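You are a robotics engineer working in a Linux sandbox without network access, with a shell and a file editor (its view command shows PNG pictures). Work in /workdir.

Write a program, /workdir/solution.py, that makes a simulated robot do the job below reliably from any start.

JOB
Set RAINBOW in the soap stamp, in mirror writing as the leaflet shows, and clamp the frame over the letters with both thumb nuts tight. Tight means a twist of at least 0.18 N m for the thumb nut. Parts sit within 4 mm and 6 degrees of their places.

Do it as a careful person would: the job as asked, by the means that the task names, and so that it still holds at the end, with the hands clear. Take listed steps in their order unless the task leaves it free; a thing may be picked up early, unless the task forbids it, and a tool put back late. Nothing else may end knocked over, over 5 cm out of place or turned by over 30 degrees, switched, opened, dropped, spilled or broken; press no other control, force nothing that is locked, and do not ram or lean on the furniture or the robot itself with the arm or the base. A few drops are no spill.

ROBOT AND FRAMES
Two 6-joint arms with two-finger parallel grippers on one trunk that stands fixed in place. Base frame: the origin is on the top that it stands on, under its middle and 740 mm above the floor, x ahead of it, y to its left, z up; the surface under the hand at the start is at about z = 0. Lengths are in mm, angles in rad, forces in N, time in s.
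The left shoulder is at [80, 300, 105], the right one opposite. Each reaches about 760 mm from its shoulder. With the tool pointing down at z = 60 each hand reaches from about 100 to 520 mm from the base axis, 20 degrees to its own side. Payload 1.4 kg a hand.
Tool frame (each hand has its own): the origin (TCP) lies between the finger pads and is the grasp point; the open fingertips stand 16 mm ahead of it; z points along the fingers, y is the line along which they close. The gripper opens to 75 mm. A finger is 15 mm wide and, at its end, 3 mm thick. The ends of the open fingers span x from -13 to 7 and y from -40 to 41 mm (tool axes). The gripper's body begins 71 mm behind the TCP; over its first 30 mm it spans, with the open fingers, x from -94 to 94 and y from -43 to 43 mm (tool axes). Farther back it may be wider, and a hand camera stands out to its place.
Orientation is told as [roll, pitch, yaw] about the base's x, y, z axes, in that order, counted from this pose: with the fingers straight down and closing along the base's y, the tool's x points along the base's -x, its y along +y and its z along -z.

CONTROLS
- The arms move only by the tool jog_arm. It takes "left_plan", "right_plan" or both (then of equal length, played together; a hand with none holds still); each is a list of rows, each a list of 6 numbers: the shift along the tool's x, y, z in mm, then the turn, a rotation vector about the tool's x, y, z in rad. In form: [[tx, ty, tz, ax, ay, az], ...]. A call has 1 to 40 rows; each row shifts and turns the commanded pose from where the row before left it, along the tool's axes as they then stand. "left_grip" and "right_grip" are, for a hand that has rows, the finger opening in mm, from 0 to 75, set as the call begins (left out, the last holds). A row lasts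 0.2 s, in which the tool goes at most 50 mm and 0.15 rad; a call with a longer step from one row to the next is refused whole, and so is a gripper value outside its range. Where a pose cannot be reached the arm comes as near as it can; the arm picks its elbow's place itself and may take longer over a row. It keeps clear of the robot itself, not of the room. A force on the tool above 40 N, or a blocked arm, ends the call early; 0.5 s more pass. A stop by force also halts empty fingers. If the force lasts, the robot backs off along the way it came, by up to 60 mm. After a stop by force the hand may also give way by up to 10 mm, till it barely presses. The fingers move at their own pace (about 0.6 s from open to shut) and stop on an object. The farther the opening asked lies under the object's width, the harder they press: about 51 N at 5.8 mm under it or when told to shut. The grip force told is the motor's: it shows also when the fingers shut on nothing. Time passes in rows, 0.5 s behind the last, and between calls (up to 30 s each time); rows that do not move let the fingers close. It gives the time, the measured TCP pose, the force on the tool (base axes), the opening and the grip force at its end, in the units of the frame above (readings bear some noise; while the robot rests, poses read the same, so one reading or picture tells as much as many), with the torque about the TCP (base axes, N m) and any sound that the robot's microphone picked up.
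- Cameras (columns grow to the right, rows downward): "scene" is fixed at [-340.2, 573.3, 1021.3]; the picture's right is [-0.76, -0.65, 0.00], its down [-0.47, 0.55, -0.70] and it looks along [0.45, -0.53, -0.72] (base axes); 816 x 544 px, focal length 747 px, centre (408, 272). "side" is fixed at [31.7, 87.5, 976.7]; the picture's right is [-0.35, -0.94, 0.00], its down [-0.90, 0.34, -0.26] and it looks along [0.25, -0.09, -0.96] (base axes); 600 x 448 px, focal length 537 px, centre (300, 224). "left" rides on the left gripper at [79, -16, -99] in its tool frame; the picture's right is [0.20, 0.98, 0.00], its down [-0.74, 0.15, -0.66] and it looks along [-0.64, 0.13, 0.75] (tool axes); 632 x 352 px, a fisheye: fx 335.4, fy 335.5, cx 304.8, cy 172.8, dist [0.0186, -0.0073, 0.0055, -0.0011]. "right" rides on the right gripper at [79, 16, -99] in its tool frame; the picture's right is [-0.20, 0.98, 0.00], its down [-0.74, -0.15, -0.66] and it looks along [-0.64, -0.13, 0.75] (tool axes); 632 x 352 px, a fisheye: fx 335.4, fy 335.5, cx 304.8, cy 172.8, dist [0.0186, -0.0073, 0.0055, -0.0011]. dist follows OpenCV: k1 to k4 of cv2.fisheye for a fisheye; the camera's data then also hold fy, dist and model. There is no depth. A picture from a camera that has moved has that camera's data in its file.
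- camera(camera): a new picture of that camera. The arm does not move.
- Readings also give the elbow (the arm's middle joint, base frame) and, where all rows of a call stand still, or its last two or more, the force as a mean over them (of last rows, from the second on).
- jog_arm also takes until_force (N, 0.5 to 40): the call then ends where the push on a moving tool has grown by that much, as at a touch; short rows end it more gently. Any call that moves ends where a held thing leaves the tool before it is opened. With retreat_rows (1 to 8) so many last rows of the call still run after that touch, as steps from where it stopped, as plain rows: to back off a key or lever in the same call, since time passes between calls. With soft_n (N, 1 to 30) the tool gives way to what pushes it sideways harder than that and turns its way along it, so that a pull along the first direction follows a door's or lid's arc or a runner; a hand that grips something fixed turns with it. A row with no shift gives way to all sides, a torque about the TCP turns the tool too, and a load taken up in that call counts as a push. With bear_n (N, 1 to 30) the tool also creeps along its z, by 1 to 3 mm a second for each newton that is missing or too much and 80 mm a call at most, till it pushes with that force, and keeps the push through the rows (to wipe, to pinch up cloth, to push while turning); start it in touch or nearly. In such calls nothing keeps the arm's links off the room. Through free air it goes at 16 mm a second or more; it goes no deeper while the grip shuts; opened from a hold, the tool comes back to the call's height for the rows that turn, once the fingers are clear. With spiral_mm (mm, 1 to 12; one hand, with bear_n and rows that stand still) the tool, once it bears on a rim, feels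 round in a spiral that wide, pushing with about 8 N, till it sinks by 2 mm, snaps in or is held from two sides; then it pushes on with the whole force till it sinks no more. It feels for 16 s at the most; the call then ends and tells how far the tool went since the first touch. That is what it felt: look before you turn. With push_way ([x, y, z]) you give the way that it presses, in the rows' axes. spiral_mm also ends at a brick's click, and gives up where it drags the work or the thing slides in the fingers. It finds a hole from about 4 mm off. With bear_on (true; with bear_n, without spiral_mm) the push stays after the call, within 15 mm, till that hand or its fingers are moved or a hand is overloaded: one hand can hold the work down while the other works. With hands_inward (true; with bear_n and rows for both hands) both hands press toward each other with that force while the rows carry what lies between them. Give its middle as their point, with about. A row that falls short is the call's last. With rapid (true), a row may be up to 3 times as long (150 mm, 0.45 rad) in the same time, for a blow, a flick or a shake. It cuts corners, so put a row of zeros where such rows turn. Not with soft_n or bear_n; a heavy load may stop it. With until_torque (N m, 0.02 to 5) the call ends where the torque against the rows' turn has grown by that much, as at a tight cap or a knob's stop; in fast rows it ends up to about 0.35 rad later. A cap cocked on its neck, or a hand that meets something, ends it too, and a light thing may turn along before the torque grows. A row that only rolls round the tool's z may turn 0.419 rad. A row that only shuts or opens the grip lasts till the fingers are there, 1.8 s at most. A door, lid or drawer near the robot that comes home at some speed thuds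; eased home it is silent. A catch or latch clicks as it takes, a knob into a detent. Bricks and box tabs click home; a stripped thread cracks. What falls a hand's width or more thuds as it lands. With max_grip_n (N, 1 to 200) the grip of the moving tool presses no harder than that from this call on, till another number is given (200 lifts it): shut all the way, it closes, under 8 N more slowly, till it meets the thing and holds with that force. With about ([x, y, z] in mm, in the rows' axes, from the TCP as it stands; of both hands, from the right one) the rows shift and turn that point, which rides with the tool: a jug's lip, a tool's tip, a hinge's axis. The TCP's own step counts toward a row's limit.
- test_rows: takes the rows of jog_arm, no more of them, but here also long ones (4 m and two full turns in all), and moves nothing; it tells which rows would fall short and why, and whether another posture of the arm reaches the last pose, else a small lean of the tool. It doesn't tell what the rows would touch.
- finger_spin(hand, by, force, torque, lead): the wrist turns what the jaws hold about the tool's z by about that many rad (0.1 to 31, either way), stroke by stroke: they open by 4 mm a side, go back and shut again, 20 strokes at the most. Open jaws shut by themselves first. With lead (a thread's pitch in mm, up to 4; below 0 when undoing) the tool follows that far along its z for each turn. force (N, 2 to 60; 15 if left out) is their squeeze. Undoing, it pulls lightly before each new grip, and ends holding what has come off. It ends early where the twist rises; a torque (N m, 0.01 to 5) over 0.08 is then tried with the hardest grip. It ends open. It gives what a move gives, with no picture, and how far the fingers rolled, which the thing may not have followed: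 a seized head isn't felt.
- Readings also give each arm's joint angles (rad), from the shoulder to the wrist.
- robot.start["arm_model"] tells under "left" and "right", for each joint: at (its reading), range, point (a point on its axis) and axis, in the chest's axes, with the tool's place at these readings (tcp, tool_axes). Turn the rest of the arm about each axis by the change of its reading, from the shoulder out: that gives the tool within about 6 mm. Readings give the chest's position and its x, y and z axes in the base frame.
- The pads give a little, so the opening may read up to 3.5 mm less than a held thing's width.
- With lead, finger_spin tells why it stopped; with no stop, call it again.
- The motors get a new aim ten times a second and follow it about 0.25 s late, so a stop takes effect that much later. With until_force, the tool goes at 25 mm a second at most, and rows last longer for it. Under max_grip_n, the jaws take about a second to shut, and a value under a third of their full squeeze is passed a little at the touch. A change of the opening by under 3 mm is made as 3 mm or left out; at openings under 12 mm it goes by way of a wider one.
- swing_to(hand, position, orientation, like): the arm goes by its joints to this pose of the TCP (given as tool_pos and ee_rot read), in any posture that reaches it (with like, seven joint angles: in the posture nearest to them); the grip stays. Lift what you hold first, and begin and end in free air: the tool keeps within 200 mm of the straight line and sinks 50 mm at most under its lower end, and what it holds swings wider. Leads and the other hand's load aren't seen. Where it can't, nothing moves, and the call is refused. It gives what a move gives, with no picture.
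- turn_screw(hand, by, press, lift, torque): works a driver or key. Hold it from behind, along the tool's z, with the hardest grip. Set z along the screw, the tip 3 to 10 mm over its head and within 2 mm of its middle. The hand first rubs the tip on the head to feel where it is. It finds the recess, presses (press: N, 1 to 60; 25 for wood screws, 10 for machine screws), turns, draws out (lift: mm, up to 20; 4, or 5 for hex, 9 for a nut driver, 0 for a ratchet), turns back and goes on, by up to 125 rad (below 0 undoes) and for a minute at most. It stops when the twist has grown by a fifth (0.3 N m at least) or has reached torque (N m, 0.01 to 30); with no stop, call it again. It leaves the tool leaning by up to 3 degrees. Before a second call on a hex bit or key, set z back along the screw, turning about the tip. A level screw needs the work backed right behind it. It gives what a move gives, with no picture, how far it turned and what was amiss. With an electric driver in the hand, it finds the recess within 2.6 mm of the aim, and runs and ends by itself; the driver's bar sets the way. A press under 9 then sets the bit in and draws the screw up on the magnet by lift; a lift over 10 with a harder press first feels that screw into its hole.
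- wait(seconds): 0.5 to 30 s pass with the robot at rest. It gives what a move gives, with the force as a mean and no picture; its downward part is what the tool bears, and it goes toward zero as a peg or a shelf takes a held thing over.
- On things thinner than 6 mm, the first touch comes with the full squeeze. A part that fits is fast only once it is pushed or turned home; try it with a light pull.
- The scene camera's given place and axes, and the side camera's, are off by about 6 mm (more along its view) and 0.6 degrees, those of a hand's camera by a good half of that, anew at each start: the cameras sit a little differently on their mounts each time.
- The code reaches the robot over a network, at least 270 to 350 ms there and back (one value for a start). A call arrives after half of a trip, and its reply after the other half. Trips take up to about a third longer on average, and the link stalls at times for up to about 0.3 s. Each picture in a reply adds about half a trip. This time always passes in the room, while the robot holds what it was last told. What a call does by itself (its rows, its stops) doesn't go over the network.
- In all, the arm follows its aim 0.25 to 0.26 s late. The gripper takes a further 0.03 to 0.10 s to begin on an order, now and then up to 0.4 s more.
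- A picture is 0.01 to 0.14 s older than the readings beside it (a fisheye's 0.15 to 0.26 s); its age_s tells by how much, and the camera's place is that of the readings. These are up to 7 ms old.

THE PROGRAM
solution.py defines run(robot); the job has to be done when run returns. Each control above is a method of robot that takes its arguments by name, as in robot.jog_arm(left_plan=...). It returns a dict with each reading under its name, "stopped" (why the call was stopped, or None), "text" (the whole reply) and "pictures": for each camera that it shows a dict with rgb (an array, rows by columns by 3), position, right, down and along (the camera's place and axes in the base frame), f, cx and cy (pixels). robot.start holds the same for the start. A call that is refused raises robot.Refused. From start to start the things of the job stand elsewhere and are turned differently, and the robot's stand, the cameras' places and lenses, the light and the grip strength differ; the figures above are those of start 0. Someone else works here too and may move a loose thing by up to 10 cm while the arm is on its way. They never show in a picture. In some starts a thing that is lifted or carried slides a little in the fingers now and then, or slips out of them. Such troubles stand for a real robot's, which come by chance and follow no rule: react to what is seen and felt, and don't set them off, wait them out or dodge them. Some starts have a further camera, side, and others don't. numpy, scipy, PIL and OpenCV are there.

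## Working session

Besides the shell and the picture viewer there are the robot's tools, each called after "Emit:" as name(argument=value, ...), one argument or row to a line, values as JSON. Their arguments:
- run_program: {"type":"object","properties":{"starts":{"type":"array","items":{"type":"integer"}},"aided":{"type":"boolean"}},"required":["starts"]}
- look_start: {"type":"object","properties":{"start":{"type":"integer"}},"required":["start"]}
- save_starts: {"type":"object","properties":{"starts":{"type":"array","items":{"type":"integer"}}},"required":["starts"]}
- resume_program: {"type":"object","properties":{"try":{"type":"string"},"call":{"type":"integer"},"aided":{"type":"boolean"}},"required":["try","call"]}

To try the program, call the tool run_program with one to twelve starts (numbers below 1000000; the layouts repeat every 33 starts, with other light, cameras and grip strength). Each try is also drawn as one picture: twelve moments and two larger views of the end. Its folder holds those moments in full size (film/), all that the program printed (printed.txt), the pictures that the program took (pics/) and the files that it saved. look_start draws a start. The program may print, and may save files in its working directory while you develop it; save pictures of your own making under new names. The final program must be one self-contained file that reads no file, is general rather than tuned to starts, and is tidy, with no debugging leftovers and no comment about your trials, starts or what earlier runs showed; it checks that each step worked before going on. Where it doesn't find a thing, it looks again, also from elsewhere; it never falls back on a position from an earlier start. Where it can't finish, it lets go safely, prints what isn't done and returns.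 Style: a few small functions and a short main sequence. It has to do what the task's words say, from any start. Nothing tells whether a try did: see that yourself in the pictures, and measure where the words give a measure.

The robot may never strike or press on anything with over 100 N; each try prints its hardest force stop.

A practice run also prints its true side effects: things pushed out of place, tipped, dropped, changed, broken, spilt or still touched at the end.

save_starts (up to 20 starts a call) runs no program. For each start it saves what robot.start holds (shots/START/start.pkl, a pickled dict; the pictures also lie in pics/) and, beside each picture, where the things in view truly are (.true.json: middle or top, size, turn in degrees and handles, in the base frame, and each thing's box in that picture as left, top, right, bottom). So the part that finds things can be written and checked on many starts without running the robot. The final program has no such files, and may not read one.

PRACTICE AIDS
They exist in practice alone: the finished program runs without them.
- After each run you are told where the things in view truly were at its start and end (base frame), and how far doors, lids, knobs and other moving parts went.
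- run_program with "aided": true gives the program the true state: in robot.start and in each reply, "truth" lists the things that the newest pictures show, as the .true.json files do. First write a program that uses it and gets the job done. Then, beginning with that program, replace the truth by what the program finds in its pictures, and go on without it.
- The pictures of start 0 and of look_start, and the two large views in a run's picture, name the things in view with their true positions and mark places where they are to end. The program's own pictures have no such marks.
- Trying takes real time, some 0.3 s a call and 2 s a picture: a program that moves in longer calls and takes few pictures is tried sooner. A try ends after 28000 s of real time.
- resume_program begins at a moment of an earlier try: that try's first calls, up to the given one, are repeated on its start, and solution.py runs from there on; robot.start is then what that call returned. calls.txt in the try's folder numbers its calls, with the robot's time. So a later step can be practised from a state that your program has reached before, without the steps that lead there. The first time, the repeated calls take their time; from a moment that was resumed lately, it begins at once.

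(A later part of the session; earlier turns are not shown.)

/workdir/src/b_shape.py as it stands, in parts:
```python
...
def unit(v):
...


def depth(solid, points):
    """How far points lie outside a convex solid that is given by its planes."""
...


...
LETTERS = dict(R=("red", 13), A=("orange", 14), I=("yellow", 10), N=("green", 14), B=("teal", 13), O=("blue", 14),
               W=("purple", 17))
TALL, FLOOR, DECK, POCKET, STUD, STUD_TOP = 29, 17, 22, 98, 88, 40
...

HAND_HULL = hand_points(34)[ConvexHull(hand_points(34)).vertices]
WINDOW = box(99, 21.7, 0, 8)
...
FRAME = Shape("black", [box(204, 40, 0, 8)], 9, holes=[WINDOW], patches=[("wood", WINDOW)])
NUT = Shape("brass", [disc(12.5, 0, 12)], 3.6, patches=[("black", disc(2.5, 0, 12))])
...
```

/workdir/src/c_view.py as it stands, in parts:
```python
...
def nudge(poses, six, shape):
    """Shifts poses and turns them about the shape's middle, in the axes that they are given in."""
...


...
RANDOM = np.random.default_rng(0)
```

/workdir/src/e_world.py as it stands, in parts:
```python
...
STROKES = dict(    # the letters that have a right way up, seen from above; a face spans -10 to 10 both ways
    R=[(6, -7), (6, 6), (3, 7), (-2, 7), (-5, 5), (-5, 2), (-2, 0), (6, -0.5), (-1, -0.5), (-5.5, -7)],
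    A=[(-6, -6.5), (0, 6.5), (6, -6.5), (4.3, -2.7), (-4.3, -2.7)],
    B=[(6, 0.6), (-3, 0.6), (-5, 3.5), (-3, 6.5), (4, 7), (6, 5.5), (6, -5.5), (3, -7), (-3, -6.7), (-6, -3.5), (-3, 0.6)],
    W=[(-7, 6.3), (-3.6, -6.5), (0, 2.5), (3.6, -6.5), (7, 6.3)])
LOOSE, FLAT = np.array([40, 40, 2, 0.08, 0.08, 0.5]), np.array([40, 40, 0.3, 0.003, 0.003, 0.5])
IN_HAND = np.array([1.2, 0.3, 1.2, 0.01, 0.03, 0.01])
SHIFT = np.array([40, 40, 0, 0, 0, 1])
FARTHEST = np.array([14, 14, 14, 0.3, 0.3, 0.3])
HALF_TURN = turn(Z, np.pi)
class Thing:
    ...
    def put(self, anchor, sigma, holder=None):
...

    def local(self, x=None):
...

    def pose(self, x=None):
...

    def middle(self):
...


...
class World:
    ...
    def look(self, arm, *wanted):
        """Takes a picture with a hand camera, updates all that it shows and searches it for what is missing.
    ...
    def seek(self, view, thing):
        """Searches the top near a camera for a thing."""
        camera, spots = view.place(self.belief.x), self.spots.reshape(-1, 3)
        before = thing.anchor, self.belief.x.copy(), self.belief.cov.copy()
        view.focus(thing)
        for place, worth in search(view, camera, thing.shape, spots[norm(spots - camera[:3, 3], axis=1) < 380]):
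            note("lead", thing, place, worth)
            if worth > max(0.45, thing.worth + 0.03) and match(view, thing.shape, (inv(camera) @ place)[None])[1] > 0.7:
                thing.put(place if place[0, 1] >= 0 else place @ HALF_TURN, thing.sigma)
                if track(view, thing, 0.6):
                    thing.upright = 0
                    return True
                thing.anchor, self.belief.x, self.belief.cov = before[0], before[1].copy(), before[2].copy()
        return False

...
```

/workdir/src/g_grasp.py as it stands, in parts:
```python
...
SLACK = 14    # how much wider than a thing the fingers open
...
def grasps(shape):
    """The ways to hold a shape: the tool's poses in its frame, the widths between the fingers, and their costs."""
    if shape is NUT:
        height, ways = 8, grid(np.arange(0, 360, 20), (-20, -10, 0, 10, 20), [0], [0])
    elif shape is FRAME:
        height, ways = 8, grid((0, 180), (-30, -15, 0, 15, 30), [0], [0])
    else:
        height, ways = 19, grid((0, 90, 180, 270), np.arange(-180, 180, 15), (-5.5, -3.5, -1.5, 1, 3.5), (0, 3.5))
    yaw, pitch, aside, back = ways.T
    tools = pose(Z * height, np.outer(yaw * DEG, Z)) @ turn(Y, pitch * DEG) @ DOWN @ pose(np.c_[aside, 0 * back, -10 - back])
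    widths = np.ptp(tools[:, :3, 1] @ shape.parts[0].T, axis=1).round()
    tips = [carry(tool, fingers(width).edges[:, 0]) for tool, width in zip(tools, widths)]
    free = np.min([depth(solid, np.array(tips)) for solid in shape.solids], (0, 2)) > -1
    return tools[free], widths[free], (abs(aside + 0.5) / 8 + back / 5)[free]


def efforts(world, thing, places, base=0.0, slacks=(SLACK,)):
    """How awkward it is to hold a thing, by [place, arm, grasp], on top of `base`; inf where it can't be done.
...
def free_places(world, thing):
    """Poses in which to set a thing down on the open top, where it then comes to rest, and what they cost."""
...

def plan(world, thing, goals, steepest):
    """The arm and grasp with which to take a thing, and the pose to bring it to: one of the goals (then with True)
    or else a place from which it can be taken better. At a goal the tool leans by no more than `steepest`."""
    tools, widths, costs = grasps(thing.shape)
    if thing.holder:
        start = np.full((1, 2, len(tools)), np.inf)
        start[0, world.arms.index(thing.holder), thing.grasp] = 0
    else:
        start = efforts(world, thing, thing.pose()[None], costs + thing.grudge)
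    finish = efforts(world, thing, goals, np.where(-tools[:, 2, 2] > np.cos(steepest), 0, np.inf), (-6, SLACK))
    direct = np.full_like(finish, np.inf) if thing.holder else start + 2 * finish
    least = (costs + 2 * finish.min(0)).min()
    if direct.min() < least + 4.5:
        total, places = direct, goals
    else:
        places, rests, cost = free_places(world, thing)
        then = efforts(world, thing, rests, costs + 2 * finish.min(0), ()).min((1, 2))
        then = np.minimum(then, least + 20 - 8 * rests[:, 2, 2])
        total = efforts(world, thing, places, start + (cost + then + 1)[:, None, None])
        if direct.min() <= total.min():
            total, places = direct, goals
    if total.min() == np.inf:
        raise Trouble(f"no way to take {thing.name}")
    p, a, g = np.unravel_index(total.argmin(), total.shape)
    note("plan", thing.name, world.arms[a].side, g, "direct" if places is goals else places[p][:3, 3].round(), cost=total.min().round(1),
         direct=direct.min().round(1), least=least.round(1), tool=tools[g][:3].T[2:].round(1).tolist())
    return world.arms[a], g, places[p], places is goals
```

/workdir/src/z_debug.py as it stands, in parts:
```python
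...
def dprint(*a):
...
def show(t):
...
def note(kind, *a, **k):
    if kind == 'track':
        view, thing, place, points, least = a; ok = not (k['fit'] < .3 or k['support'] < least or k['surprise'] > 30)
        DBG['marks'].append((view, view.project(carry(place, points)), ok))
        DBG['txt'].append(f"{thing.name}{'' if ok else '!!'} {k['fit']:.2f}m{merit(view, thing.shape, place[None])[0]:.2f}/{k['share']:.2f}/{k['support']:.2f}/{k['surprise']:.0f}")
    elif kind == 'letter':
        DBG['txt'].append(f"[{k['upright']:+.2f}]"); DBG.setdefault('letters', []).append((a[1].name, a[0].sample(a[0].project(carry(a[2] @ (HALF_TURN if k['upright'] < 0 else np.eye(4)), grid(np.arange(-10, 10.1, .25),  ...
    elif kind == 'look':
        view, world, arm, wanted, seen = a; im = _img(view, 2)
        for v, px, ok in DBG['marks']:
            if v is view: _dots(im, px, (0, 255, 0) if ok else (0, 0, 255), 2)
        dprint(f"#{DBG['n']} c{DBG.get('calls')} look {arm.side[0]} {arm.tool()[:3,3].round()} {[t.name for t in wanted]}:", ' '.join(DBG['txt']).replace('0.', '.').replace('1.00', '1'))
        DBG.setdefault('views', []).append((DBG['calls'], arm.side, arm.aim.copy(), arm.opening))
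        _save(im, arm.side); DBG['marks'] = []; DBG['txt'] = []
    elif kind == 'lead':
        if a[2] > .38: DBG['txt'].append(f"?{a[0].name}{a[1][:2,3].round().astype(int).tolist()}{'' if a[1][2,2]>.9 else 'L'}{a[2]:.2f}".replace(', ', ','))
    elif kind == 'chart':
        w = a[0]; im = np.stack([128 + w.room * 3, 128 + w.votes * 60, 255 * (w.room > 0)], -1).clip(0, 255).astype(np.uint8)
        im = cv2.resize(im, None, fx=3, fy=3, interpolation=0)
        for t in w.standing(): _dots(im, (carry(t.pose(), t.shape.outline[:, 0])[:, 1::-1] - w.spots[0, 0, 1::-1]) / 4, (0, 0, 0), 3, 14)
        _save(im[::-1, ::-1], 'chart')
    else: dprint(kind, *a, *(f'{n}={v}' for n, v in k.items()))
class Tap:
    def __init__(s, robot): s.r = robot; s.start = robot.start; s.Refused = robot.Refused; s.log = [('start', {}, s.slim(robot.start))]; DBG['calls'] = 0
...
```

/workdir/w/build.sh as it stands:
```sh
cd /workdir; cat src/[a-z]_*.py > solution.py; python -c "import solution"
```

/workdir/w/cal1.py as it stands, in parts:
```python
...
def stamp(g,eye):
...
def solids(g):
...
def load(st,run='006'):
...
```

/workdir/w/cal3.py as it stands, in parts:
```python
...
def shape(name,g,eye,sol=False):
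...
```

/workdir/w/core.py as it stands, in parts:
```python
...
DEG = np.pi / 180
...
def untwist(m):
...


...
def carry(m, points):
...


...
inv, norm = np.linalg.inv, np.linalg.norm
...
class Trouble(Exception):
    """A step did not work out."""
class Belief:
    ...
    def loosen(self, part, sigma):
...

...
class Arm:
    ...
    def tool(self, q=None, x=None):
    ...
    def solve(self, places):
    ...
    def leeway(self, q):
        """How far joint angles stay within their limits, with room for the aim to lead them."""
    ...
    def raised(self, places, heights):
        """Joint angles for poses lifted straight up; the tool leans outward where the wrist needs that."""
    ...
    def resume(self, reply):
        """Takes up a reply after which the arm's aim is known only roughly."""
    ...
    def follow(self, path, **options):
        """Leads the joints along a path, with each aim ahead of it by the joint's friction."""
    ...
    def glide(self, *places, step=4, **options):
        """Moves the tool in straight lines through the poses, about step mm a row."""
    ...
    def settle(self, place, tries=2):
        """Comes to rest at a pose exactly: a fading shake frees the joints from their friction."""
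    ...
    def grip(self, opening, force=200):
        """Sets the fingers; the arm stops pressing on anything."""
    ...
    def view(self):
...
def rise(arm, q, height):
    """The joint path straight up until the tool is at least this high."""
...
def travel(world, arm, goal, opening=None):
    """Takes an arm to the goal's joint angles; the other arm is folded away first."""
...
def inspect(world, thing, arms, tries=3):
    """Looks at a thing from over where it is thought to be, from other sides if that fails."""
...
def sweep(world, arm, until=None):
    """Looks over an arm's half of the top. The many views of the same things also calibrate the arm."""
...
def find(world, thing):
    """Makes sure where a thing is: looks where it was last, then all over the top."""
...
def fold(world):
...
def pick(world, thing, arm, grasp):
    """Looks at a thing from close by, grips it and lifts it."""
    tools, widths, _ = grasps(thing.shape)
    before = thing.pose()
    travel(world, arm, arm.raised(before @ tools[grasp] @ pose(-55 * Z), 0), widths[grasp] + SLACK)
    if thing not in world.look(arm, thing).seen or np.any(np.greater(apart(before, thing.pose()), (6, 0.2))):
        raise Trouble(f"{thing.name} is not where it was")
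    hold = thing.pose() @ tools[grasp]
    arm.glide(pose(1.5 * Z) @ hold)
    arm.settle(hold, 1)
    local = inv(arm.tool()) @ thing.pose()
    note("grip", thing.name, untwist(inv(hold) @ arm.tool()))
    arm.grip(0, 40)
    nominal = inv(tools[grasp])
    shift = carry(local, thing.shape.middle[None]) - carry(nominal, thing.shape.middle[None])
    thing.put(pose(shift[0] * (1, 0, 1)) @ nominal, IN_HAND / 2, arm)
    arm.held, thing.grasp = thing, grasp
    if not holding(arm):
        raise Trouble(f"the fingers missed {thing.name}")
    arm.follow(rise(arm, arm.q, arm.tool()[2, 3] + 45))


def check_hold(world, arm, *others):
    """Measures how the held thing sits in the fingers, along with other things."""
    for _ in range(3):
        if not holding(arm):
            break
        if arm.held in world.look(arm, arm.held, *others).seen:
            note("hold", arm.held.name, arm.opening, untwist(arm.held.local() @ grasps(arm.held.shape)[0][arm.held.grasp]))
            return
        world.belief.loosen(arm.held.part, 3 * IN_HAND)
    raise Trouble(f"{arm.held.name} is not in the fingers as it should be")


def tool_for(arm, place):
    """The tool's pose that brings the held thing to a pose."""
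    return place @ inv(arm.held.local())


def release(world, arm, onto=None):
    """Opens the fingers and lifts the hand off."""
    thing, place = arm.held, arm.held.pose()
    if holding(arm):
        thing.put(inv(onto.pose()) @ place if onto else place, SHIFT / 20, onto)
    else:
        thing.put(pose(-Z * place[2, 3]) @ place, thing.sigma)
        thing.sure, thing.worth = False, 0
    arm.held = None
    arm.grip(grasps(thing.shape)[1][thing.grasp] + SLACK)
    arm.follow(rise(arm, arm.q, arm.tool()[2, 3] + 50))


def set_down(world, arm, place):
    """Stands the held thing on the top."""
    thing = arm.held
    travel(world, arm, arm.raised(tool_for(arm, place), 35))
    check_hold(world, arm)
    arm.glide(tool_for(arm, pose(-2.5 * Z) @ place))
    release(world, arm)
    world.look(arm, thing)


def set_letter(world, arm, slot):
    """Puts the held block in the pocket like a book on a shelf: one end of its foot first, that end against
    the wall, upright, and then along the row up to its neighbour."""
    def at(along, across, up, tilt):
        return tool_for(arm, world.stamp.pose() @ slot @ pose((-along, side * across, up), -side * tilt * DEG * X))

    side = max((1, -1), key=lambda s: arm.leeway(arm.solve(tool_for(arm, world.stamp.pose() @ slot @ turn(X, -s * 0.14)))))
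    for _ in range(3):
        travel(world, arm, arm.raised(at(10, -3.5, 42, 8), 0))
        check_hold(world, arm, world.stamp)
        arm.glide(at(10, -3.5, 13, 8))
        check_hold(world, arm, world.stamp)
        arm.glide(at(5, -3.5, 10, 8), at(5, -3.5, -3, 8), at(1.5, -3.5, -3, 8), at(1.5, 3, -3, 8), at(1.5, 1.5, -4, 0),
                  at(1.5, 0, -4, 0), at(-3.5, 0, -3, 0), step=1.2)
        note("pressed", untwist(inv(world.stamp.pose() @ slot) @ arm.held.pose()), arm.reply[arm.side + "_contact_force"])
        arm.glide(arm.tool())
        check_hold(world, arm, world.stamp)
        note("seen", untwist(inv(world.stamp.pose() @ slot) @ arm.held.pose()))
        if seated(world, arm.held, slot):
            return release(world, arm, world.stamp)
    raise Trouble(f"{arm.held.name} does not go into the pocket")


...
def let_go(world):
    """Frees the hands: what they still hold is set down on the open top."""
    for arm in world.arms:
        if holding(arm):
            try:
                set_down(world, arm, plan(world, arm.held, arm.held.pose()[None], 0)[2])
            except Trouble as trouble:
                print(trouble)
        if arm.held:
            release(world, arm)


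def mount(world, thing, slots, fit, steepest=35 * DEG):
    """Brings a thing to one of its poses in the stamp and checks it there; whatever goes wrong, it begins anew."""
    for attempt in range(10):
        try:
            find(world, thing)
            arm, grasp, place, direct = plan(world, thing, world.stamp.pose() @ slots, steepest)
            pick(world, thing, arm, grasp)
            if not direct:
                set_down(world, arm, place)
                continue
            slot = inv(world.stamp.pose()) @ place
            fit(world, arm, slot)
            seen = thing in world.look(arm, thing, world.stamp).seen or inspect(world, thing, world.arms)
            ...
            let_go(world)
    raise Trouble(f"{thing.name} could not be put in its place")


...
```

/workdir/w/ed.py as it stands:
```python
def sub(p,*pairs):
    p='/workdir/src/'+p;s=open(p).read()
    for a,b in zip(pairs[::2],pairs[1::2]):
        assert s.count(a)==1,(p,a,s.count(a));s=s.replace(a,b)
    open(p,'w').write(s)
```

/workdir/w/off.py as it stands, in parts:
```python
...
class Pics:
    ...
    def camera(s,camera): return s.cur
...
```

```bash
cd /workdir; cat > src/h_skill.py <<'EOF'


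# ---------------------------------------------------------------- picking and placing

def alike(a, b, distance, angle):
    change = untwist(inv(a) @ b)
    return norm(change[:3]) < distance and norm(change[3:]) < angle


def rested(shape, place):
    """The resting pose on the top that is nearest to a pose."""
    ups = shape.rests[:, 2, :3] @ place[:3, :3].T
    up = ups[ups[:, 2].argmax()]
    place = nudge(place, np.r_[0, 0, 0, unit(np.cross(up, Z)) * np.arccos(min(up[2], 1))], shape)
    return pose(-Z * carry(place, shape.corners)[:, 2].min()) @ place


def holding(arm):
    return arm.held and abs(arm.opening + 1 - grasps(arm.held.shape)[1][arm.held.grasp]) < 4.5


def pick(world, thing, arm, grasp):
    """Looks at a thing from close by, grips it and lifts it."""
    tools, widths, _ = grasps(thing.shape)
    before = thing.pose()
    travel(world, arm, arm.raised(before @ tools[grasp] @ pose(-55 * Z), 0), widths[grasp] + SLACK)
    if thing not in world.look(arm, thing).seen or not alike(before, thing.pose(), 7, 0.25):
        raise Trouble(f"{thing.name} is not where it was")
    hold = thing.pose() @ tools[grasp]
    arm.glide(hold @ pose(-12 * Z), pose(1.5 * Z) @ hold)
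    arm.settle(hold, 1)
    note("grip", thing.name, untwist(inv(hold) @ arm.tool()))
    miss = untwist(inv(hold) @ arm.tool())[:3] * (1, 0, 1)
    arm.grip(0, 40)
    thing.put(pose(-miss) @ inv(tools[grasp]), IN_HAND / 2, arm)
    arm.held, thing.grasp = thing, grasp
    if not holding(arm):
        raise Trouble(f"the fingers missed {thing.name}")
    arm.follow(rise(arm, arm.q, arm.tool()[2, 3] + 45))


def check_hold(world, arm, *others):
    """Measures how the held thing sits in the fingers, along with other things."""
    for _ in range(3):
        if not holding(arm):
            break
        if arm.held in world.look(arm, arm.held, *others).seen:
            note("hold", arm.held.name, arm.opening, untwist(arm.held.local() @ grasps(arm.held.shape)[0][arm.held.grasp]))
            return
        world.belief.loosen(arm.held.part, 4 * IN_HAND)
    raise Trouble(f"{arm.held.name} is not in the fingers as it should be")


def tool_for(arm, place):
    """The tool's pose that brings the held thing to a pose."""
    return place @ inv(arm.held.local())


def release(arm):
    """Opens the fingers and lifts the hand off."""
    thing, arm.held = arm.held, None
    thing.put(thing.pose(), thing.sigma)
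    thing.sure, thing.worth = False, 0
    arm.grip(grasps(thing.shape)[1][thing.grasp] + SLACK)
    arm.follow(rise(arm, arm.q, arm.tool()[2, 3] + 50))


def set_down(world, arm, place):
    """Stands the held thing on the top."""
    thing = arm.held
    travel(world, arm, arm.raised(tool_for(arm, place), 35))
    check_hold(world, arm)
    arm.glide(tool_for(arm, pose(-2.5 * Z) @ place))
    release(arm)
    thing.put(rested(thing.shape, thing.pose()), STANDING)
    thing.sure = True
    world.look(arm, thing)


def let_go(world):
    """Frees the hands: what they still hold is set down on the open top."""
    for arm in world.arms:
        if holding(arm):
            try:
                set_down(world, arm, parking(world, arm))
            except Trouble as trouble:
                print(trouble)
        if arm.held:
            release(arm)


# ---------------------------------------------------------------- fitting the parts

def guide(world, arm, slot, edge):
    """A function for the tool's poses that hold a thing off its slot: along the stamp, across it, up, and tilted
    about the line `edge` mm to one side of its middle. That side goes down; it is the one the arm manages better."""
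    def at(along, across, up, tilt, side=None):
        side = side or lower
        change = pose(slot[:3, 3] + (along, side * (across + edge), up), -side * tilt * DEG * X)
        return tool_for(arm, world.stamp.pose() @ change @ pose(-slot[:3, 3] - side * edge * Y) @ slot)

    lower = max((1, -1), key=lambda side: arm.leeway(arm.solve(at(0, 0, 20, 15, side))))
    return at


def height_over(world, thing, slot):
    return (inv(world.stamp.pose() @ slot) @ thing.pose())[2, 3]


def set_letter(world, arm, slot):
    """Puts the held block in the pocket like a book on a shelf: one end of its foot first, that end against
    the wall, upright, and then along the row up to its neighbour."""
    at = guide(world, arm, slot, 0)
    for _ in range(3):
        travel(world, arm, arm.raised(at(-10, -3.5, 42, 8), 0))
        check_hold(world, arm, world.stamp)
        arm.glide(at(-10, -3.5, 13, 8))
        check_hold(world, arm, world.stamp)
        arm.glide(at(-5, -3.5, 10, 8), at(-5, -3.5, -2, 8), at(0.5, -3.5, -2, 8), at(-1, -3.5, -3, 8), at(-1, 3, -3, 8),
                  at(-1, 1.5, -4, 0), at(-1, 0, -4, 0), at(3.5, 0, -3, 0), step=1.2)
        note("pressed", untwist(inv(world.stamp.pose() @ slot) @ arm.held.pose()), arm.reply[arm.side + "_contact_force"])
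        if height_over(world, arm.held, slot) < 1.2:
            return release(arm)
    raise Trouble(f"{arm.held.name} does not go into the pocket")


def set_frame(world, arm, slot):
    """Hooks one rail of the held frame behind the letters, swings it level over them and works it down the studs."""
    at = guide(world, arm, slot, 10.85)
    for _ in range(3):
        travel(world, arm, arm.raised(at(1.3, 3.5, 50, 18), 0))
        check_hold(world, arm, world.stamp)
        arm.glide(at(1.3, 3.5, 29, 18))
        check_hold(world, arm, world.stamp)
        arm.settle(at(1.3, 3.5, 28, 18), 1)
        arm.glide(at(1.3, 3.5, 19.5, 18), at(1.3, -1.5, 19.5, 18), at(1.3, -1.5, 19.5, 0), at(0, 0, 18, 0), step=1.2)
        note("hooked", untwist(inv(world.stamp.pose() @ slot) @ arm.held.pose()))
        check_hold(world, arm, world.stamp)
        arm.glide(at(0, 0, 11, 0), step=1.2)
        note("studs", untwist(inv(world.stamp.pose() @ slot) @ arm.held.pose()))
        arm.settle(at(0, 0, 11, 0), 1)
        note("shaken", untwist(inv(world.stamp.pose() @ slot) @ arm.held.pose()))
        arm.glide(at(0, 0, -5, 0), step=2)
        note("pressed", untwist(inv(world.stamp.pose() @ slot) @ arm.held.pose()), arm.reply[arm.side + "_contact_force"])
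        if height_over(world, arm.held, slot) < 3:
            return release(arm)
    raise Trouble("the frame does not go over the letters and studs")


def set_nut(world, arm, slot):
    """Sets the held nut on its stud and turns it until it is tight."""
    at = guide(world, arm, slot, 0)
    travel(world, arm, arm.raised(at(0, 0, 40, 0), 0))
    check_hold(world, arm, world.stamp, world.frame)
    arm.glide(at(0, 0, 15, 0))
    check_hold(world, arm, world.stamp, world.frame)
    arm.settle(at(0, 0, 13, 0))
    arm.glide(at(0, 0, 4, 0), step=1.2)
    note("on stud", untwist(inv(world.stamp.pose() @ slot) @ arm.held.pose()), arm.reply[arm.side + "_contact_force"])
    for _ in range(4):
        reply = world.robot.finger_spin(hand=arm.side, by=31, force=15, torque=0.3, lead=1)
        arm.resume(reply)
        note("spun", untwist(inv(world.stamp.pose() @ slot) @ arm.tool()), reply["text"])
        world.look(arm)
    release(arm)


def in_place(world, thing, slot, arm):
    """Looks whether a thing lies flat in its slot; if not, it counts as loose again."""
    thing.put(slot, SEATS[thing.shape.kind][0], world.stamp)
    thing.sure = True
    seen = thing in world.look(arm, thing, world.stamp).seen or inspect(world, thing, world.arms)
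    note("after", seen, untwist(inv(slot) @ thing.local()))
    if seen and np.all(abs(untwist(inv(slot) @ thing.local())) < SEATS[thing.shape.kind][1]):
        return True
    thing.put(thing.pose(), LOOSE * (0.1, 0.1, 2, 2, 2, 0.4))
    thing.sure = seen
    return False


def mount(world, thing, slots, fit, steepest=35 * DEG):
    """Brings a thing to one of its poses in the stamp and checks it there; whatever goes wrong, it begins anew."""
    for attempt in range(5):
        try:
            find(world, thing)
            if alike(thing.pose(), rested(thing.shape, thing.pose()), 4, 0.13):
                thing.put(rested(thing.shape, thing.pose()), STANDING)
            arm, grasp, place, direct = plan(world, thing, world.stamp.pose() @ slots, steepest)
            slot = inv(world.stamp.pose()) @ place
            pick(world, thing, arm, grasp)
            if not direct:
                set_down(world, arm, place)
                continue
            fit(world, arm, slot)
            if in_place(world, thing, slot, arm):
                return
        except Trouble as trouble:
            print(trouble)
            note("trouble", trouble)
            thing.grudge = RANDOM.uniform(0, attempt / 2, (2, len(grasps(thing.shape)[0])))
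            let_go(world)
    raise Trouble(f"{thing.name} could not be put in its place")
EOF
cat > src/y_main.py <<'EOF'


def letter_slots(block):
    """A block's poses in the stamp: seen from above, the word runs from right to left."""
    widths = [width for _, width in LETTERS.values()]
    i = list(LETTERS).index(block.name)
    slot = pose((POCKET / 2 - sum(widths[:i]) - widths[i] / 2, 0, FLOOR))
    return np.array([slot] if block.name in STROKES else [slot, slot @ HALF_TURN])


def run(robot):
    world = World(robot)
    for arm in world.arms:
        sweep(world, arm)
    for block in world.blocks:
        mount(world, block, letter_slots(block), set_letter)
    mount(world, world.frame, pose(23 * Z, [0 * Z, np.pi * Z]), set_frame)
    for nut, x in zip(world.nuts[:1], (STUD, -STUD)):
        mount(world, nut, pose((x, 0, 31), np.outer(np.arange(0, 360, 20) * DEG, Z)), set_nut, 3 * DEG)
    fold(world)
EOF
cd w; python - <<'EOF'
from ed import sub
sub('e_world.py','''SHIFT = np''','''STANDING = np.array([3, 3, 1, 0.006, 0.006, 0.12])
SEATS = dict(block=([2, 3, 0.2, 0.004, 0.06, 0.04], [4, 1.8, 2, 0.1, 0.1, 0.15]),
             frame=([1.5, 1.5, 4, 0.04, 0.03, 0.01], [2.5, 2.5, 2.5, 0.08, 0.03, 0.05]),
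             nut=([1, 1, 4, 0.02, 0.02, 0], [2.5, 2.5, 2.5, 0.2, 0.2, 4]))
SHIFT = np''',
'''        camera, spots = view.place(self.belief.x), self.spots.reshape(-1, 3)
''','''        camera, spots = view.place(self.belief.x), self.spots.reshape(-1, 3)
        spots = spots[norm(spots - camera[:3, 3], axis=1) < 380]
        for base, top in ((self.stamp, DECK - 2), (self.rack, 11)):
            if base.sure and thing not in (self.stamp, self.rack):
                spots[depth(base.shape.solids[0], carry(inv(base.pose()), spots + 6 * Z)) < 0, 2] = top
''','spots[norm(spots - camera[:3, 3], axis=1) < 380]):','spots):')
sub('b_shape.py','''HAND_HULL =''','''Shape.kind = property(lambda s: "frame" if s is FRAME else "nut" if s is NUT else "block")
HAND_HULL =''')
sub('g_grasp.py','''    if thing.holder:
        start = np.full((1, 2, len(tools)), np.inf)
        start[0, world.arms.index(thing.holder), thing.grasp] = 0
    else:
        start = efforts(world, thing, thing.pose()[None], costs + thing.grudge)
''','''    start = efforts(world, thing, thing.pose()[None], costs + thing.grudge)
''','np.full_like(finish, np.inf) if thing.holder else start + 2 * finish','start + 2 * finish',
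'''    free = np.min([depth(solid, np.array(tips)) for solid in shape.solids], (0, 2)) > -1
''','''    free = np.min([depth(solid, np.array(tips)) for solid in shape.solids], (0, 2)) > -1
    free &= abs(aside) < np.ptp(tools[:, :3, 0] @ shape.parts[0].T, axis=1) / 2 - 1.2
''','''def plan(world''','''def parking(world, arm):
    """Where an arm can set down what it holds."""
    places, _, cost = free_places(world, arm.held)
    base = np.full((len(places), 2, len(grasps(arm.held.shape)[0])), np.inf)
    base[:, world.arms.index(arm), arm.held.grasp] = cost
    return places[efforts(world, arm.held, places, base).min((1, 2)).argmin()]


def plan(world''')
sub('z_debug.py',"else: dprint(kind, *a, *(f'{n}={v}' for n, v in k.items()))","else: dprint(kind, *a, *(f'{n}={v}' for n, v in k.items()))\nnp.set_printoptions(legacy='1.25')")
EOF
sh build.sh; cat > show.sh <<'EOF'
# show.sh run [from]: the notes of a run without the sweep, looks cut short
f=$(ls -d /workdir/runs/$1*|head -1)/dbg.txt; sed -n "/mount ${2:-R}/,\$p" $f | awk -v w=${3:-150} '/^#/{print substr($0,1,w);next}{print substr($0,1,400)}'
EOF
```

```text
(no output)
```

Emit:
run_program(
  starts=[0],
  aided=true,
)

```text
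start 0: the program crashed; ended at 700 s after 188 calls; force stops 0; side effects: none; picture: runs/013_start0/film.png
truly, at the start (base frame, mm): red letter block middle [395.0, -165.0, 15.0], turned 26.0 degrees; orange letter block middle [330.0, 1.0, 15.0], turned -125.0 degrees; yellow letter block middle [261.0, 106.0, 15.0], turned 154.0 degrees; green letter block middle [150.0, 113.0, 15.0], turned -136.0 degrees; teal letter block middle [381.0, -101.0, 15.0], turned 165.0 degrees; blue letter block middle [76.0, -103.0, 15.0], turned 0.0 degrees; purple letter block middle [217.0, 20.0, 15.0], turned 8.0 degrees; clamp frame middle [292.0, -329.0, 4.0], turned -5.0 degrees; thumb nut middle [306.0, 121.0, 6.0], turned 64.0 degrees; thumb nut middle [146.0, -212.0, 6.0], turned 5.0 degrees; red soap arch middle [298.0, -442.0, 27.0], turned -86.0 degrees; letter rack middle [315.0, -140.0, 6.0], turned -90.0 degrees; stamp leaflet middle [552.0, -106.0, 133.0], turned -93.0 degrees; soap stamp body middle [217.0, -140.0, 20.0], turned -90.0 degrees; green soap arch middle [213.0, -458.0, 17.0], turned -94.0 degrees; yellow soap arch middle [355.0, -600.0, 20.0], turned -93.0 degrees
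truly, at the end (base frame, mm): red letter block middle [218.0, -183.0, 31.0], turned -90.0 degrees; orange letter block middle [150.0, 29.0, 15.0], turned -91.0 degrees; yellow letter block middle [261.0, 106.0, 15.0], turned 154.0 degrees; green letter block middle [150.0, 113.0, 15.0], turned -136.0 degrees; teal letter block middle [381.0, -101.0, 15.0], turned 165.0 degrees; blue letter block middle [76.0, -103.0, 15.0], turned 0.0 degrees; purple letter block middle [217.0, 20.0, 15.0], turned 8.0 degrees; clamp frame middle [292.0, -329.0, 4.0], turned -5.0 degrees; thumb nut middle [306.0, 121.0, 6.0], turned 64.0 degrees; thumb nut middle [146.0, -212.0, 6.0], turned 5.0 degrees; soap stamp body middle [217.0, -141.0, 20.0], turned -90.0 degrees; letter rack middle [315.0, -140.0, 6.0], turned -90.0 degrees; stamp leaflet middle [552.0, -106.0, 133.0], turned -93.0 degrees
the fingers missed A
A does not go into the pocket
the fingers missed A
A does not go into the pocket
A does not go into the pocket
cpu 62
Traceback (most recent call last):
  File "solution.py", line 1316, in run
    try: _run(tap)
         ~~~~^^^^^
  File "solution.py", line 1252, in run
    mount(world, block, letter_slots(block), set_letter)
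    ~~~~~^^^^^^^^^^^^^^^^^^^^^^^^^^^^^^^^^^^^^^^^^^^^^^^
  File "solution.py", line 1338, in mount
    return _mount(w, thing, *a, **k)
  File "solution.py", line 1236, in mount
    raise Trouble(f"{thing.name} could not be put in its place")
<run_path>.Trouble: A could not be put in its place
```

```bash
cd /workdir; sh w/show.sh 013 R 110 | head -75
```

```text
==== mount R at call 54
plan R right 308 direct cost=2.0 direct=2.0 least=1.5 tool=[[0.0, 0.0, -1.0], [0.0, 1.5, 29.0]]
#24 c60 look r [ 398. -166.   84.] ['R']: stamp .50m.55/.76/.82/8 rack .44m.49/.69/.86/6 R .78m.77/1/.86/5 [+.
grip R [ 1.22 -0.23  0.18  0.    0.    0.01]
#25 c66 look r [ 217. -173.   88.] ['R', 'stamp']: R .80m.71/.85/.78/1 stamp .92m.79/.94/.93/4 frame .92m.85/1
hold R 12.2 [-0.05 -0.12  0.49 -0.   -0.03 -0.  ]
#26 c68 look r [ 218. -174.   58.] ['R', 'stamp']: R .83m.73/.85/.86/0 stamp .89m.76/.93/.90/6 frame .93m.87/1
hold R 12.2 [-0.42 -0.19  1.25 -0.   -0.02  0.  ]
pressed [ 0.33  0.24 -2.83  0.    0.01 -0.  ] [2.7, 4.3, 0.1]
#27 c73 look r [ 218. -186.   94.] ['R', 'stamp']: stamp .90m.78/.96/.84/1 frame .94m.85/.89/.99/0 rack .44m.5
after True [ 0.47 -0.66 -0.02 -0.   -0.02 -0.07]
==== mount A at call 73
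plan A right 516 direct cost=3.2 direct=3.2 least=2.6 tool=[[-0.0, 0.0, -1.0], [-5.5, 0.0, 29.0]]
#28 c76 look r [336.   6.  86.] ['A']: A .83m.74/.87/.79/1 [+2.43] I .81m.75/1/.86/8 N .89m.80/.84/.89/21 B .9
grip A [ 0.02 -0.45  4.17  0.    0.    0.  ]
trouble the fingers missed A
#29 c83 look r [332.  -0.  79.] ['A']: rack .40m.31/.32/.57/1 I .79m.73/1/.76/5 B .87m.80/1/.85/3 [+.49] nut 2
plan A right 516 direct cost=3.1 direct=3.1 least=2.6 tool=[[-0.0, 0.0, -1.0], [-5.5, 0.0, 29.0]]
#30 c85 look r [337.   5.  88.] ['A']: A .81m.73/.84/.79/2 [+1.28] I .80m.75/1/.80/3 N .86m.78/.85/.88/2 B .91
grip A [-0.24 -0.7  -0.08  0.   -0.    0.  ]
#31 c92 look r [ 217. -155.   87.] ['A', 'stamp']: A .85m.75/.90/.83/2 [+2.35] stamp .97m.65/.36/.90/2 rack .5
hold A 18.9 [ 0.72 -0.06 -1.37  0.   -0.02 -0.  ]
#32 c94 look r [ 218. -155.   57.] ['A', 'stamp']: A .84m.75/.89/.86/1 [+3.35] stamp .96m.65/.37/.88/1 rack .5
hold A 18.9 [ 1.21  0.08 -2.25  0.   -0.02 -0.01]
pressed [-2.09  4.16  3.14  0.01  0.02  0.  ] [1.2, 5.2, 7.0]
#33 c98 look r [ 218. -154.   85.] ['A', 'stamp']: A .85m.76/.92/.87/0 [+4.33] stamp .98m.64/.32/.92/1 rack .6
hold A 18.9 [ 1.41  0.17 -2.53  0.01 -0.02 -0.01]
#34 c100 look r [ 218. -155.   54.] ['A', 'stamp']: A .84m.74/.87/.90/0 [+5.34] stamp .96m.66/.39/.87/1 rack .
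hold A 18.9 [ 1.41  0.2  -2.5   0.   -0.02 -0.01]
pressed [-2.28  2.7   3.4   0.02  0.02  0.  ] [0.7, 6.1, 7.6]
#35 c104 look r [ 219. -154.   84.] ['A', 'stamp']: A .86m.76/.92/.86/0 [+6.32] stamp .98m.64/.33/.87/1 rack .
hold A 18.9 [ 1.42  0.16 -2.55  0.01 -0.02 -0.01]
#36 c106 look r [ 218. -155.   55.] ['A', 'stamp']: A .85m.74/.86/.89/0 [+7.30] stamp .96m.66/.38/.92/1 rack .
hold A 18.9 [ 1.42  0.22 -2.55  0.   -0.02 -0.01]
pressed [-2.29  3.62  3.44  0.02  0.03  0.  ] [1.5, 5.2, 5.3]
trouble A does not go into the pocket
#37 c111 look r [142.  38.  63.] ['A']: A .88m.77/.92/.86/0 [+8.25] rack!! .14m.16/.20/.30/0 I .71m.68/1/.79/3
hold A 18.9 [ 1.56  0.29 -2.79  0.   -0.02 -0.01]
#38 c115 look r [143.  36.  72.] ['A']: rack!! .34m.25/.27/.33/1 A .81m.75/1/.75/2 [+8.90] I .73m.72/1/.82/9 N
plan A right 516 direct cost=2.9 direct=2.9 least=2.6 tool=[[-0.0, 0.0, -1.0], [-5.5, 0.0, 29.0]]
#39 c117 look r [145.  36.  83.] ['A']: rack!! .34m.25/.27/.38/1 A .82m.77/1/.71/1 [+9.55] I .70m.69/1/.86/2 N
grip A [-0.13 -2.3   3.26 -0.   -0.    0.01]
trouble the fingers missed A
#40 c124 look r [146.  28. 112.] ['A']: rack .48m.40/.48/.60/1 N .80m.73/1/.84/12 W .82m.77/1/.81/1 [+4.10] ?A
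plan A right 516 direct cost=3.3 direct=3.3 least=2.6 tool=[[-0.0, 0.0, -1.0], [-5.5, 0.0, 29.0]]
#41 c126 look r [149.  35.  84.] ['A']: rack .38m.30/.30/.47/1 A .81m.75/1/.74/1 [+1.17] I .74m.73/1/.90/6 N .
grip A [-1.68 -2.38 -0.32 -0.   -0.01  0.  ]
#42 c133 look r [ 218. -155.   85.] ['A', 'stamp']: A .83m.75/.90/.84/3 [+2.18] stamp .97m.64/.33/.93/3 rack .
hold A 18.9 [ 1.65  0.01 -1.44  0.   -0.03  0.  ]
#43 c135 look r [ 218. -154.   56.] ['A', 'stamp']: A .84m.77/.89/.88/0 [+3.22] stamp .97m.65/.35/.89/2 rack .
hold A 18.9 [ 1.76  0.02 -1.62  0.   -0.04 -0.  ]
pressed [-2.23  3.53  2.41  0.01  0.03  0.  ] [0.9, 5.5, 5.1]
#44 c139 look r [ 218. -155.   86.] ['A', 'stamp']: A .84m.77/.90/.84/0 [+4.28] stamp .97m.64/.34/.86/1 rack .
hold A 18.9 [ 1.88  0.02 -1.8   0.   -0.04  0.  ]
#45 c141 look r [ 218. -155.   56.] ['A', 'stamp']: A .83m.76/.89/.86/0 [+5.32] stamp .97m.66/.37/.88/2 rack .
hold A 18.9 [ 2.08  0.06 -2.08  0.   -0.04 -0.  ]
pressed [-2.    4.44  2.38  0.01  0.02  0.  ] [0.7, 4.7, 6.2]
#46 c145 look r [ 219. -154.   85.] ['A', 'stamp']: A .83m.76/.90/.84/0 [+6.35] stamp .97m.64/.33/.89/1 rack .
hold A 18.9 [ 2.21  0.1  -2.17  0.01 -0.04  0.  ]
#47 c147 look r [ 219. -154.   55.] ['A', 'stamp']: A .85m.76/.89/.87/0 [+7.37] stamp .96m.64/.34/.89/1 rack .
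hold A 18.9 [ 2.02  0.06 -1.96  0.   -0.04 -0.  ]
pressed [-2.03  4.81  2.39  0.02  0.02  0.  ] [0.6, 5.9, 5.8]
trouble A does not go into the pocket
#48 c152 look r [141.  37.  63.] ['A']: A .88m.77/.90/.80/0 [+8.38] rack!! .15m.17/.20/.31/0 I .72m.71/1/.83/3
hold A 18.9 [ 2.17  0.12 -2.32  0.   -0.04 -0.  ]
#49 c156 look r [141.  36.  73.] ['A']: rack!! .32m.23/.26/.32/3 A .82m.78/1/.82/1 [+9.07] I .73m.72/1/.87/15 
plan A right 516 direct cost=3.7 direct=3.7 least=2.6 tool=[[-0.0, 0.0, -1.0], [-5.5, 0.0, 29.0]]
#50 c158 look r [142.  34.  80.] ['A']: rack!! .35m.25/.27/.33/0 A .84m.76/1/.74/1 [+9.65] I .75m.73/1/.88/3 N
grip A [ 0.58 -2.67  0.49 -0.   -0.    0.  ]
#51 c165 look r [ 218. -161.   84.] ['A', 'stamp']: A .85m.75/.88/.82/4 [+1.71] stamp .98m.65/.36/.89/3 rack .
hold A 18.9 [-1.8  -0.05 -2.4   0.   -0.01 -0.01]
#52 c167 look r [ 218. -161.   55.] ['A', 'stamp']: A .81m.70/.78/.82/1 [+11.75] stamp .97m.66/.38/.92/4 rack 
hold A 18.9 [-1.15  0.2  -3.43  0.   -0.02 -0.01]
pressed [-2.09  3.14  3.51  0.01  0.03 -0.  ] [1.3, 6.5, 7.5]
#53 c171 look r [ 217. -159.   83.] ['A', 'stamp']: A .82m.73/.90/.84/0 [+12.77] stamp .98m.66/.36/.91/0 rack 
```

```bash
cd /workdir/runs/013_start0; python ../../w/mont.py /tmp/m.png 2 0.75 dbg/02[78]_*.jpg dbg/03[12]_*.jpg; cat > ../../w/calls.py <<'EOF'
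# calls.py run from to
import sys,pickle,glob,numpy as np
np.set_printoptions(linewidth=200,suppress=True,precision=2)
d=glob.glob(f'/workdir/runs/{int(sys.argv[1]):03d}_*')[0] if sys.argv[1].isdigit() else '/workdir/runs/'+sys.argv[1]
L=pickle.load(open(d+'/log.pkl','rb'))
for i in range(int(sys.argv[2]),min(len(L),int(sys.argv[3])+1)):
    n,k,r=L[i]
    if n=='camera' or isinstance(r,str): print(i,n,r if isinstance(r,str) else '');continue
    s=k.get('hand') or ('left' if 'left_plan' in k else 'right')
    print(i,n,s[0],len(k.get(s+'_plan',[])),{a:b for a,b in k.items() if 'plan' not in a and a not in('hand','like','position','orientation')},'t',r['time_s'],r[s+'_tool_pos'],r[s+'_ee_rot'],'F',r[s+'_contact_force'],'o',r[s+'_opening'],r[s+'_grasp_force'],r['stopped'] or '')
EOF
python ../../w/calls.py 13 74 98
```

```text
74 jog_arm r 40 {'right_grip': 34.0} t 294.6 [326.6, -17.5, 98.6] [-0.028, -0.043, 0.82] F [-4.3, -5.9, -2.0] o 34.3 0.2 
75 jog_arm r 12 {'right_grip': 34.0} t 297.9 [332.9, 17.7, 84.3] [-0.035, -0.037, 0.984] F [-5.4, -6.8, -2.5] o 34.3 0.0 
76 camera 
77 jog_arm r 18 {} t 303.9 [333.2, 19.1, 25.5] [-0.019, -0.04, 0.983] F [0.8, 2.4, 2.4] o 34.3 0.0 
78 jog_arm r 29 {} t 310.5 [332.4, 16.2, 22.9] [-0.023, -0.032, 0.979] F [0.7, 2.1, 0.2] o 34.3 0.1 
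79 jog_arm r 6 {'max_grip_n': 40, 'right_grip': 0.0} t 312.7 [331.9, 15.9, 22.9] [-0.023, -0.03, 0.981] F [-1.3, -1.6, -0.2] o 26.9 37.4 
80 jog_arm r 6 {'max_grip_n': 200, 'right_grip': 34.0} t 315.0 [332.2, 16.6, 23.1] [-0.023, -0.033, 0.981] F [0.9, 2.7, 0.1] o 33.9 0.1 
81 jog_arm r 10 {} t 317.8 [333.8, 15.2, 70.2] [-0.021, -0.028, 0.978] F [-4.1, -4.1, -2.3] o 33.9 0.1 
82 jog_arm r 8 {'right_grip': 60.0} t 320.3 [331.3, 8.8, 78.2] [-0.021, -0.028, 0.719] F [4.4, 6.3, 0.9] o 59.8 0.0 
83 camera 
84 jog_arm r 9 {'right_grip': 34.0} t 324.8 [334.2, 16.8, 85.8] [-0.033, -0.038, 1.0] F [-3.9, -5.3, -2.0] o 33.9 0.1 
85 camera 
86 jog_arm r 19 {} t 330.6 [334.7, 17.5, 27.1] [-0.022, -0.04, 0.946] F [-0.2, 1.9, 2.2] o 33.9 0.1 
87 jog_arm r 29 {} t 337.2 [333.8, 16.5, 26.4] [-0.024, -0.036, 0.951] F [-2.3, -0.8, 0.1] o 33.9 0.1 
88 jog_arm r 6 {'max_grip_n': 40, 'right_grip': 0.0} t 339.7 [333.8, 17.1, 26.5] [-0.026, -0.039, 0.951] F [0.7, 0.8, 0.7] o 18.9 40.2 
89 jog_arm r 10 {} t 342.6 [335.2, 15.7, 68.2] [-0.024, -0.035, 0.95] F [-3.5, -3.6, -1.8] o 18.9 39.5 
90 jog_arm r 40 {} t 351.5 [250.6, -88.4, 131.3] [-0.142, -0.049, 1.41] F [3.3, 3.5, 2.0] o 18.9 40.4 
91 jog_arm r 21 {} t 356.5 [216.3, -142.9, 87.2] [-0.186, -0.021, 1.597] F [0.5, 0.4, 1.5] o 18.9 40.1 
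92 camera 
93 jog_arm r 10 {} t 360.8 [216.7, -142.2, 57.3] [-0.187, -0.007, 1.586] F [1.2, -0.9, 1.8] o 18.9 40.1 
94 camera 
95 jog_arm r 40 {} t 371.3 [219.7, -150.8, 46.9] [-0.085, -0.005, 1.574] F [-3.6, -0.1, 5.9] o 18.9 39.9 
96 jog_arm r 10 {} t 374.1 [220.5, -152.8, 47.8] [-0.057, -0.019, 1.583] F [1.2, 5.2, 7.0] o 18.9 39.6 
97 jog_arm r 22 {} t 379.4 [217.6, -141.7, 85.3] [-0.185, -0.004, 1.573] F [0.5, 0.1, 2.8] o 18.9 40.1 
98 camera 
```

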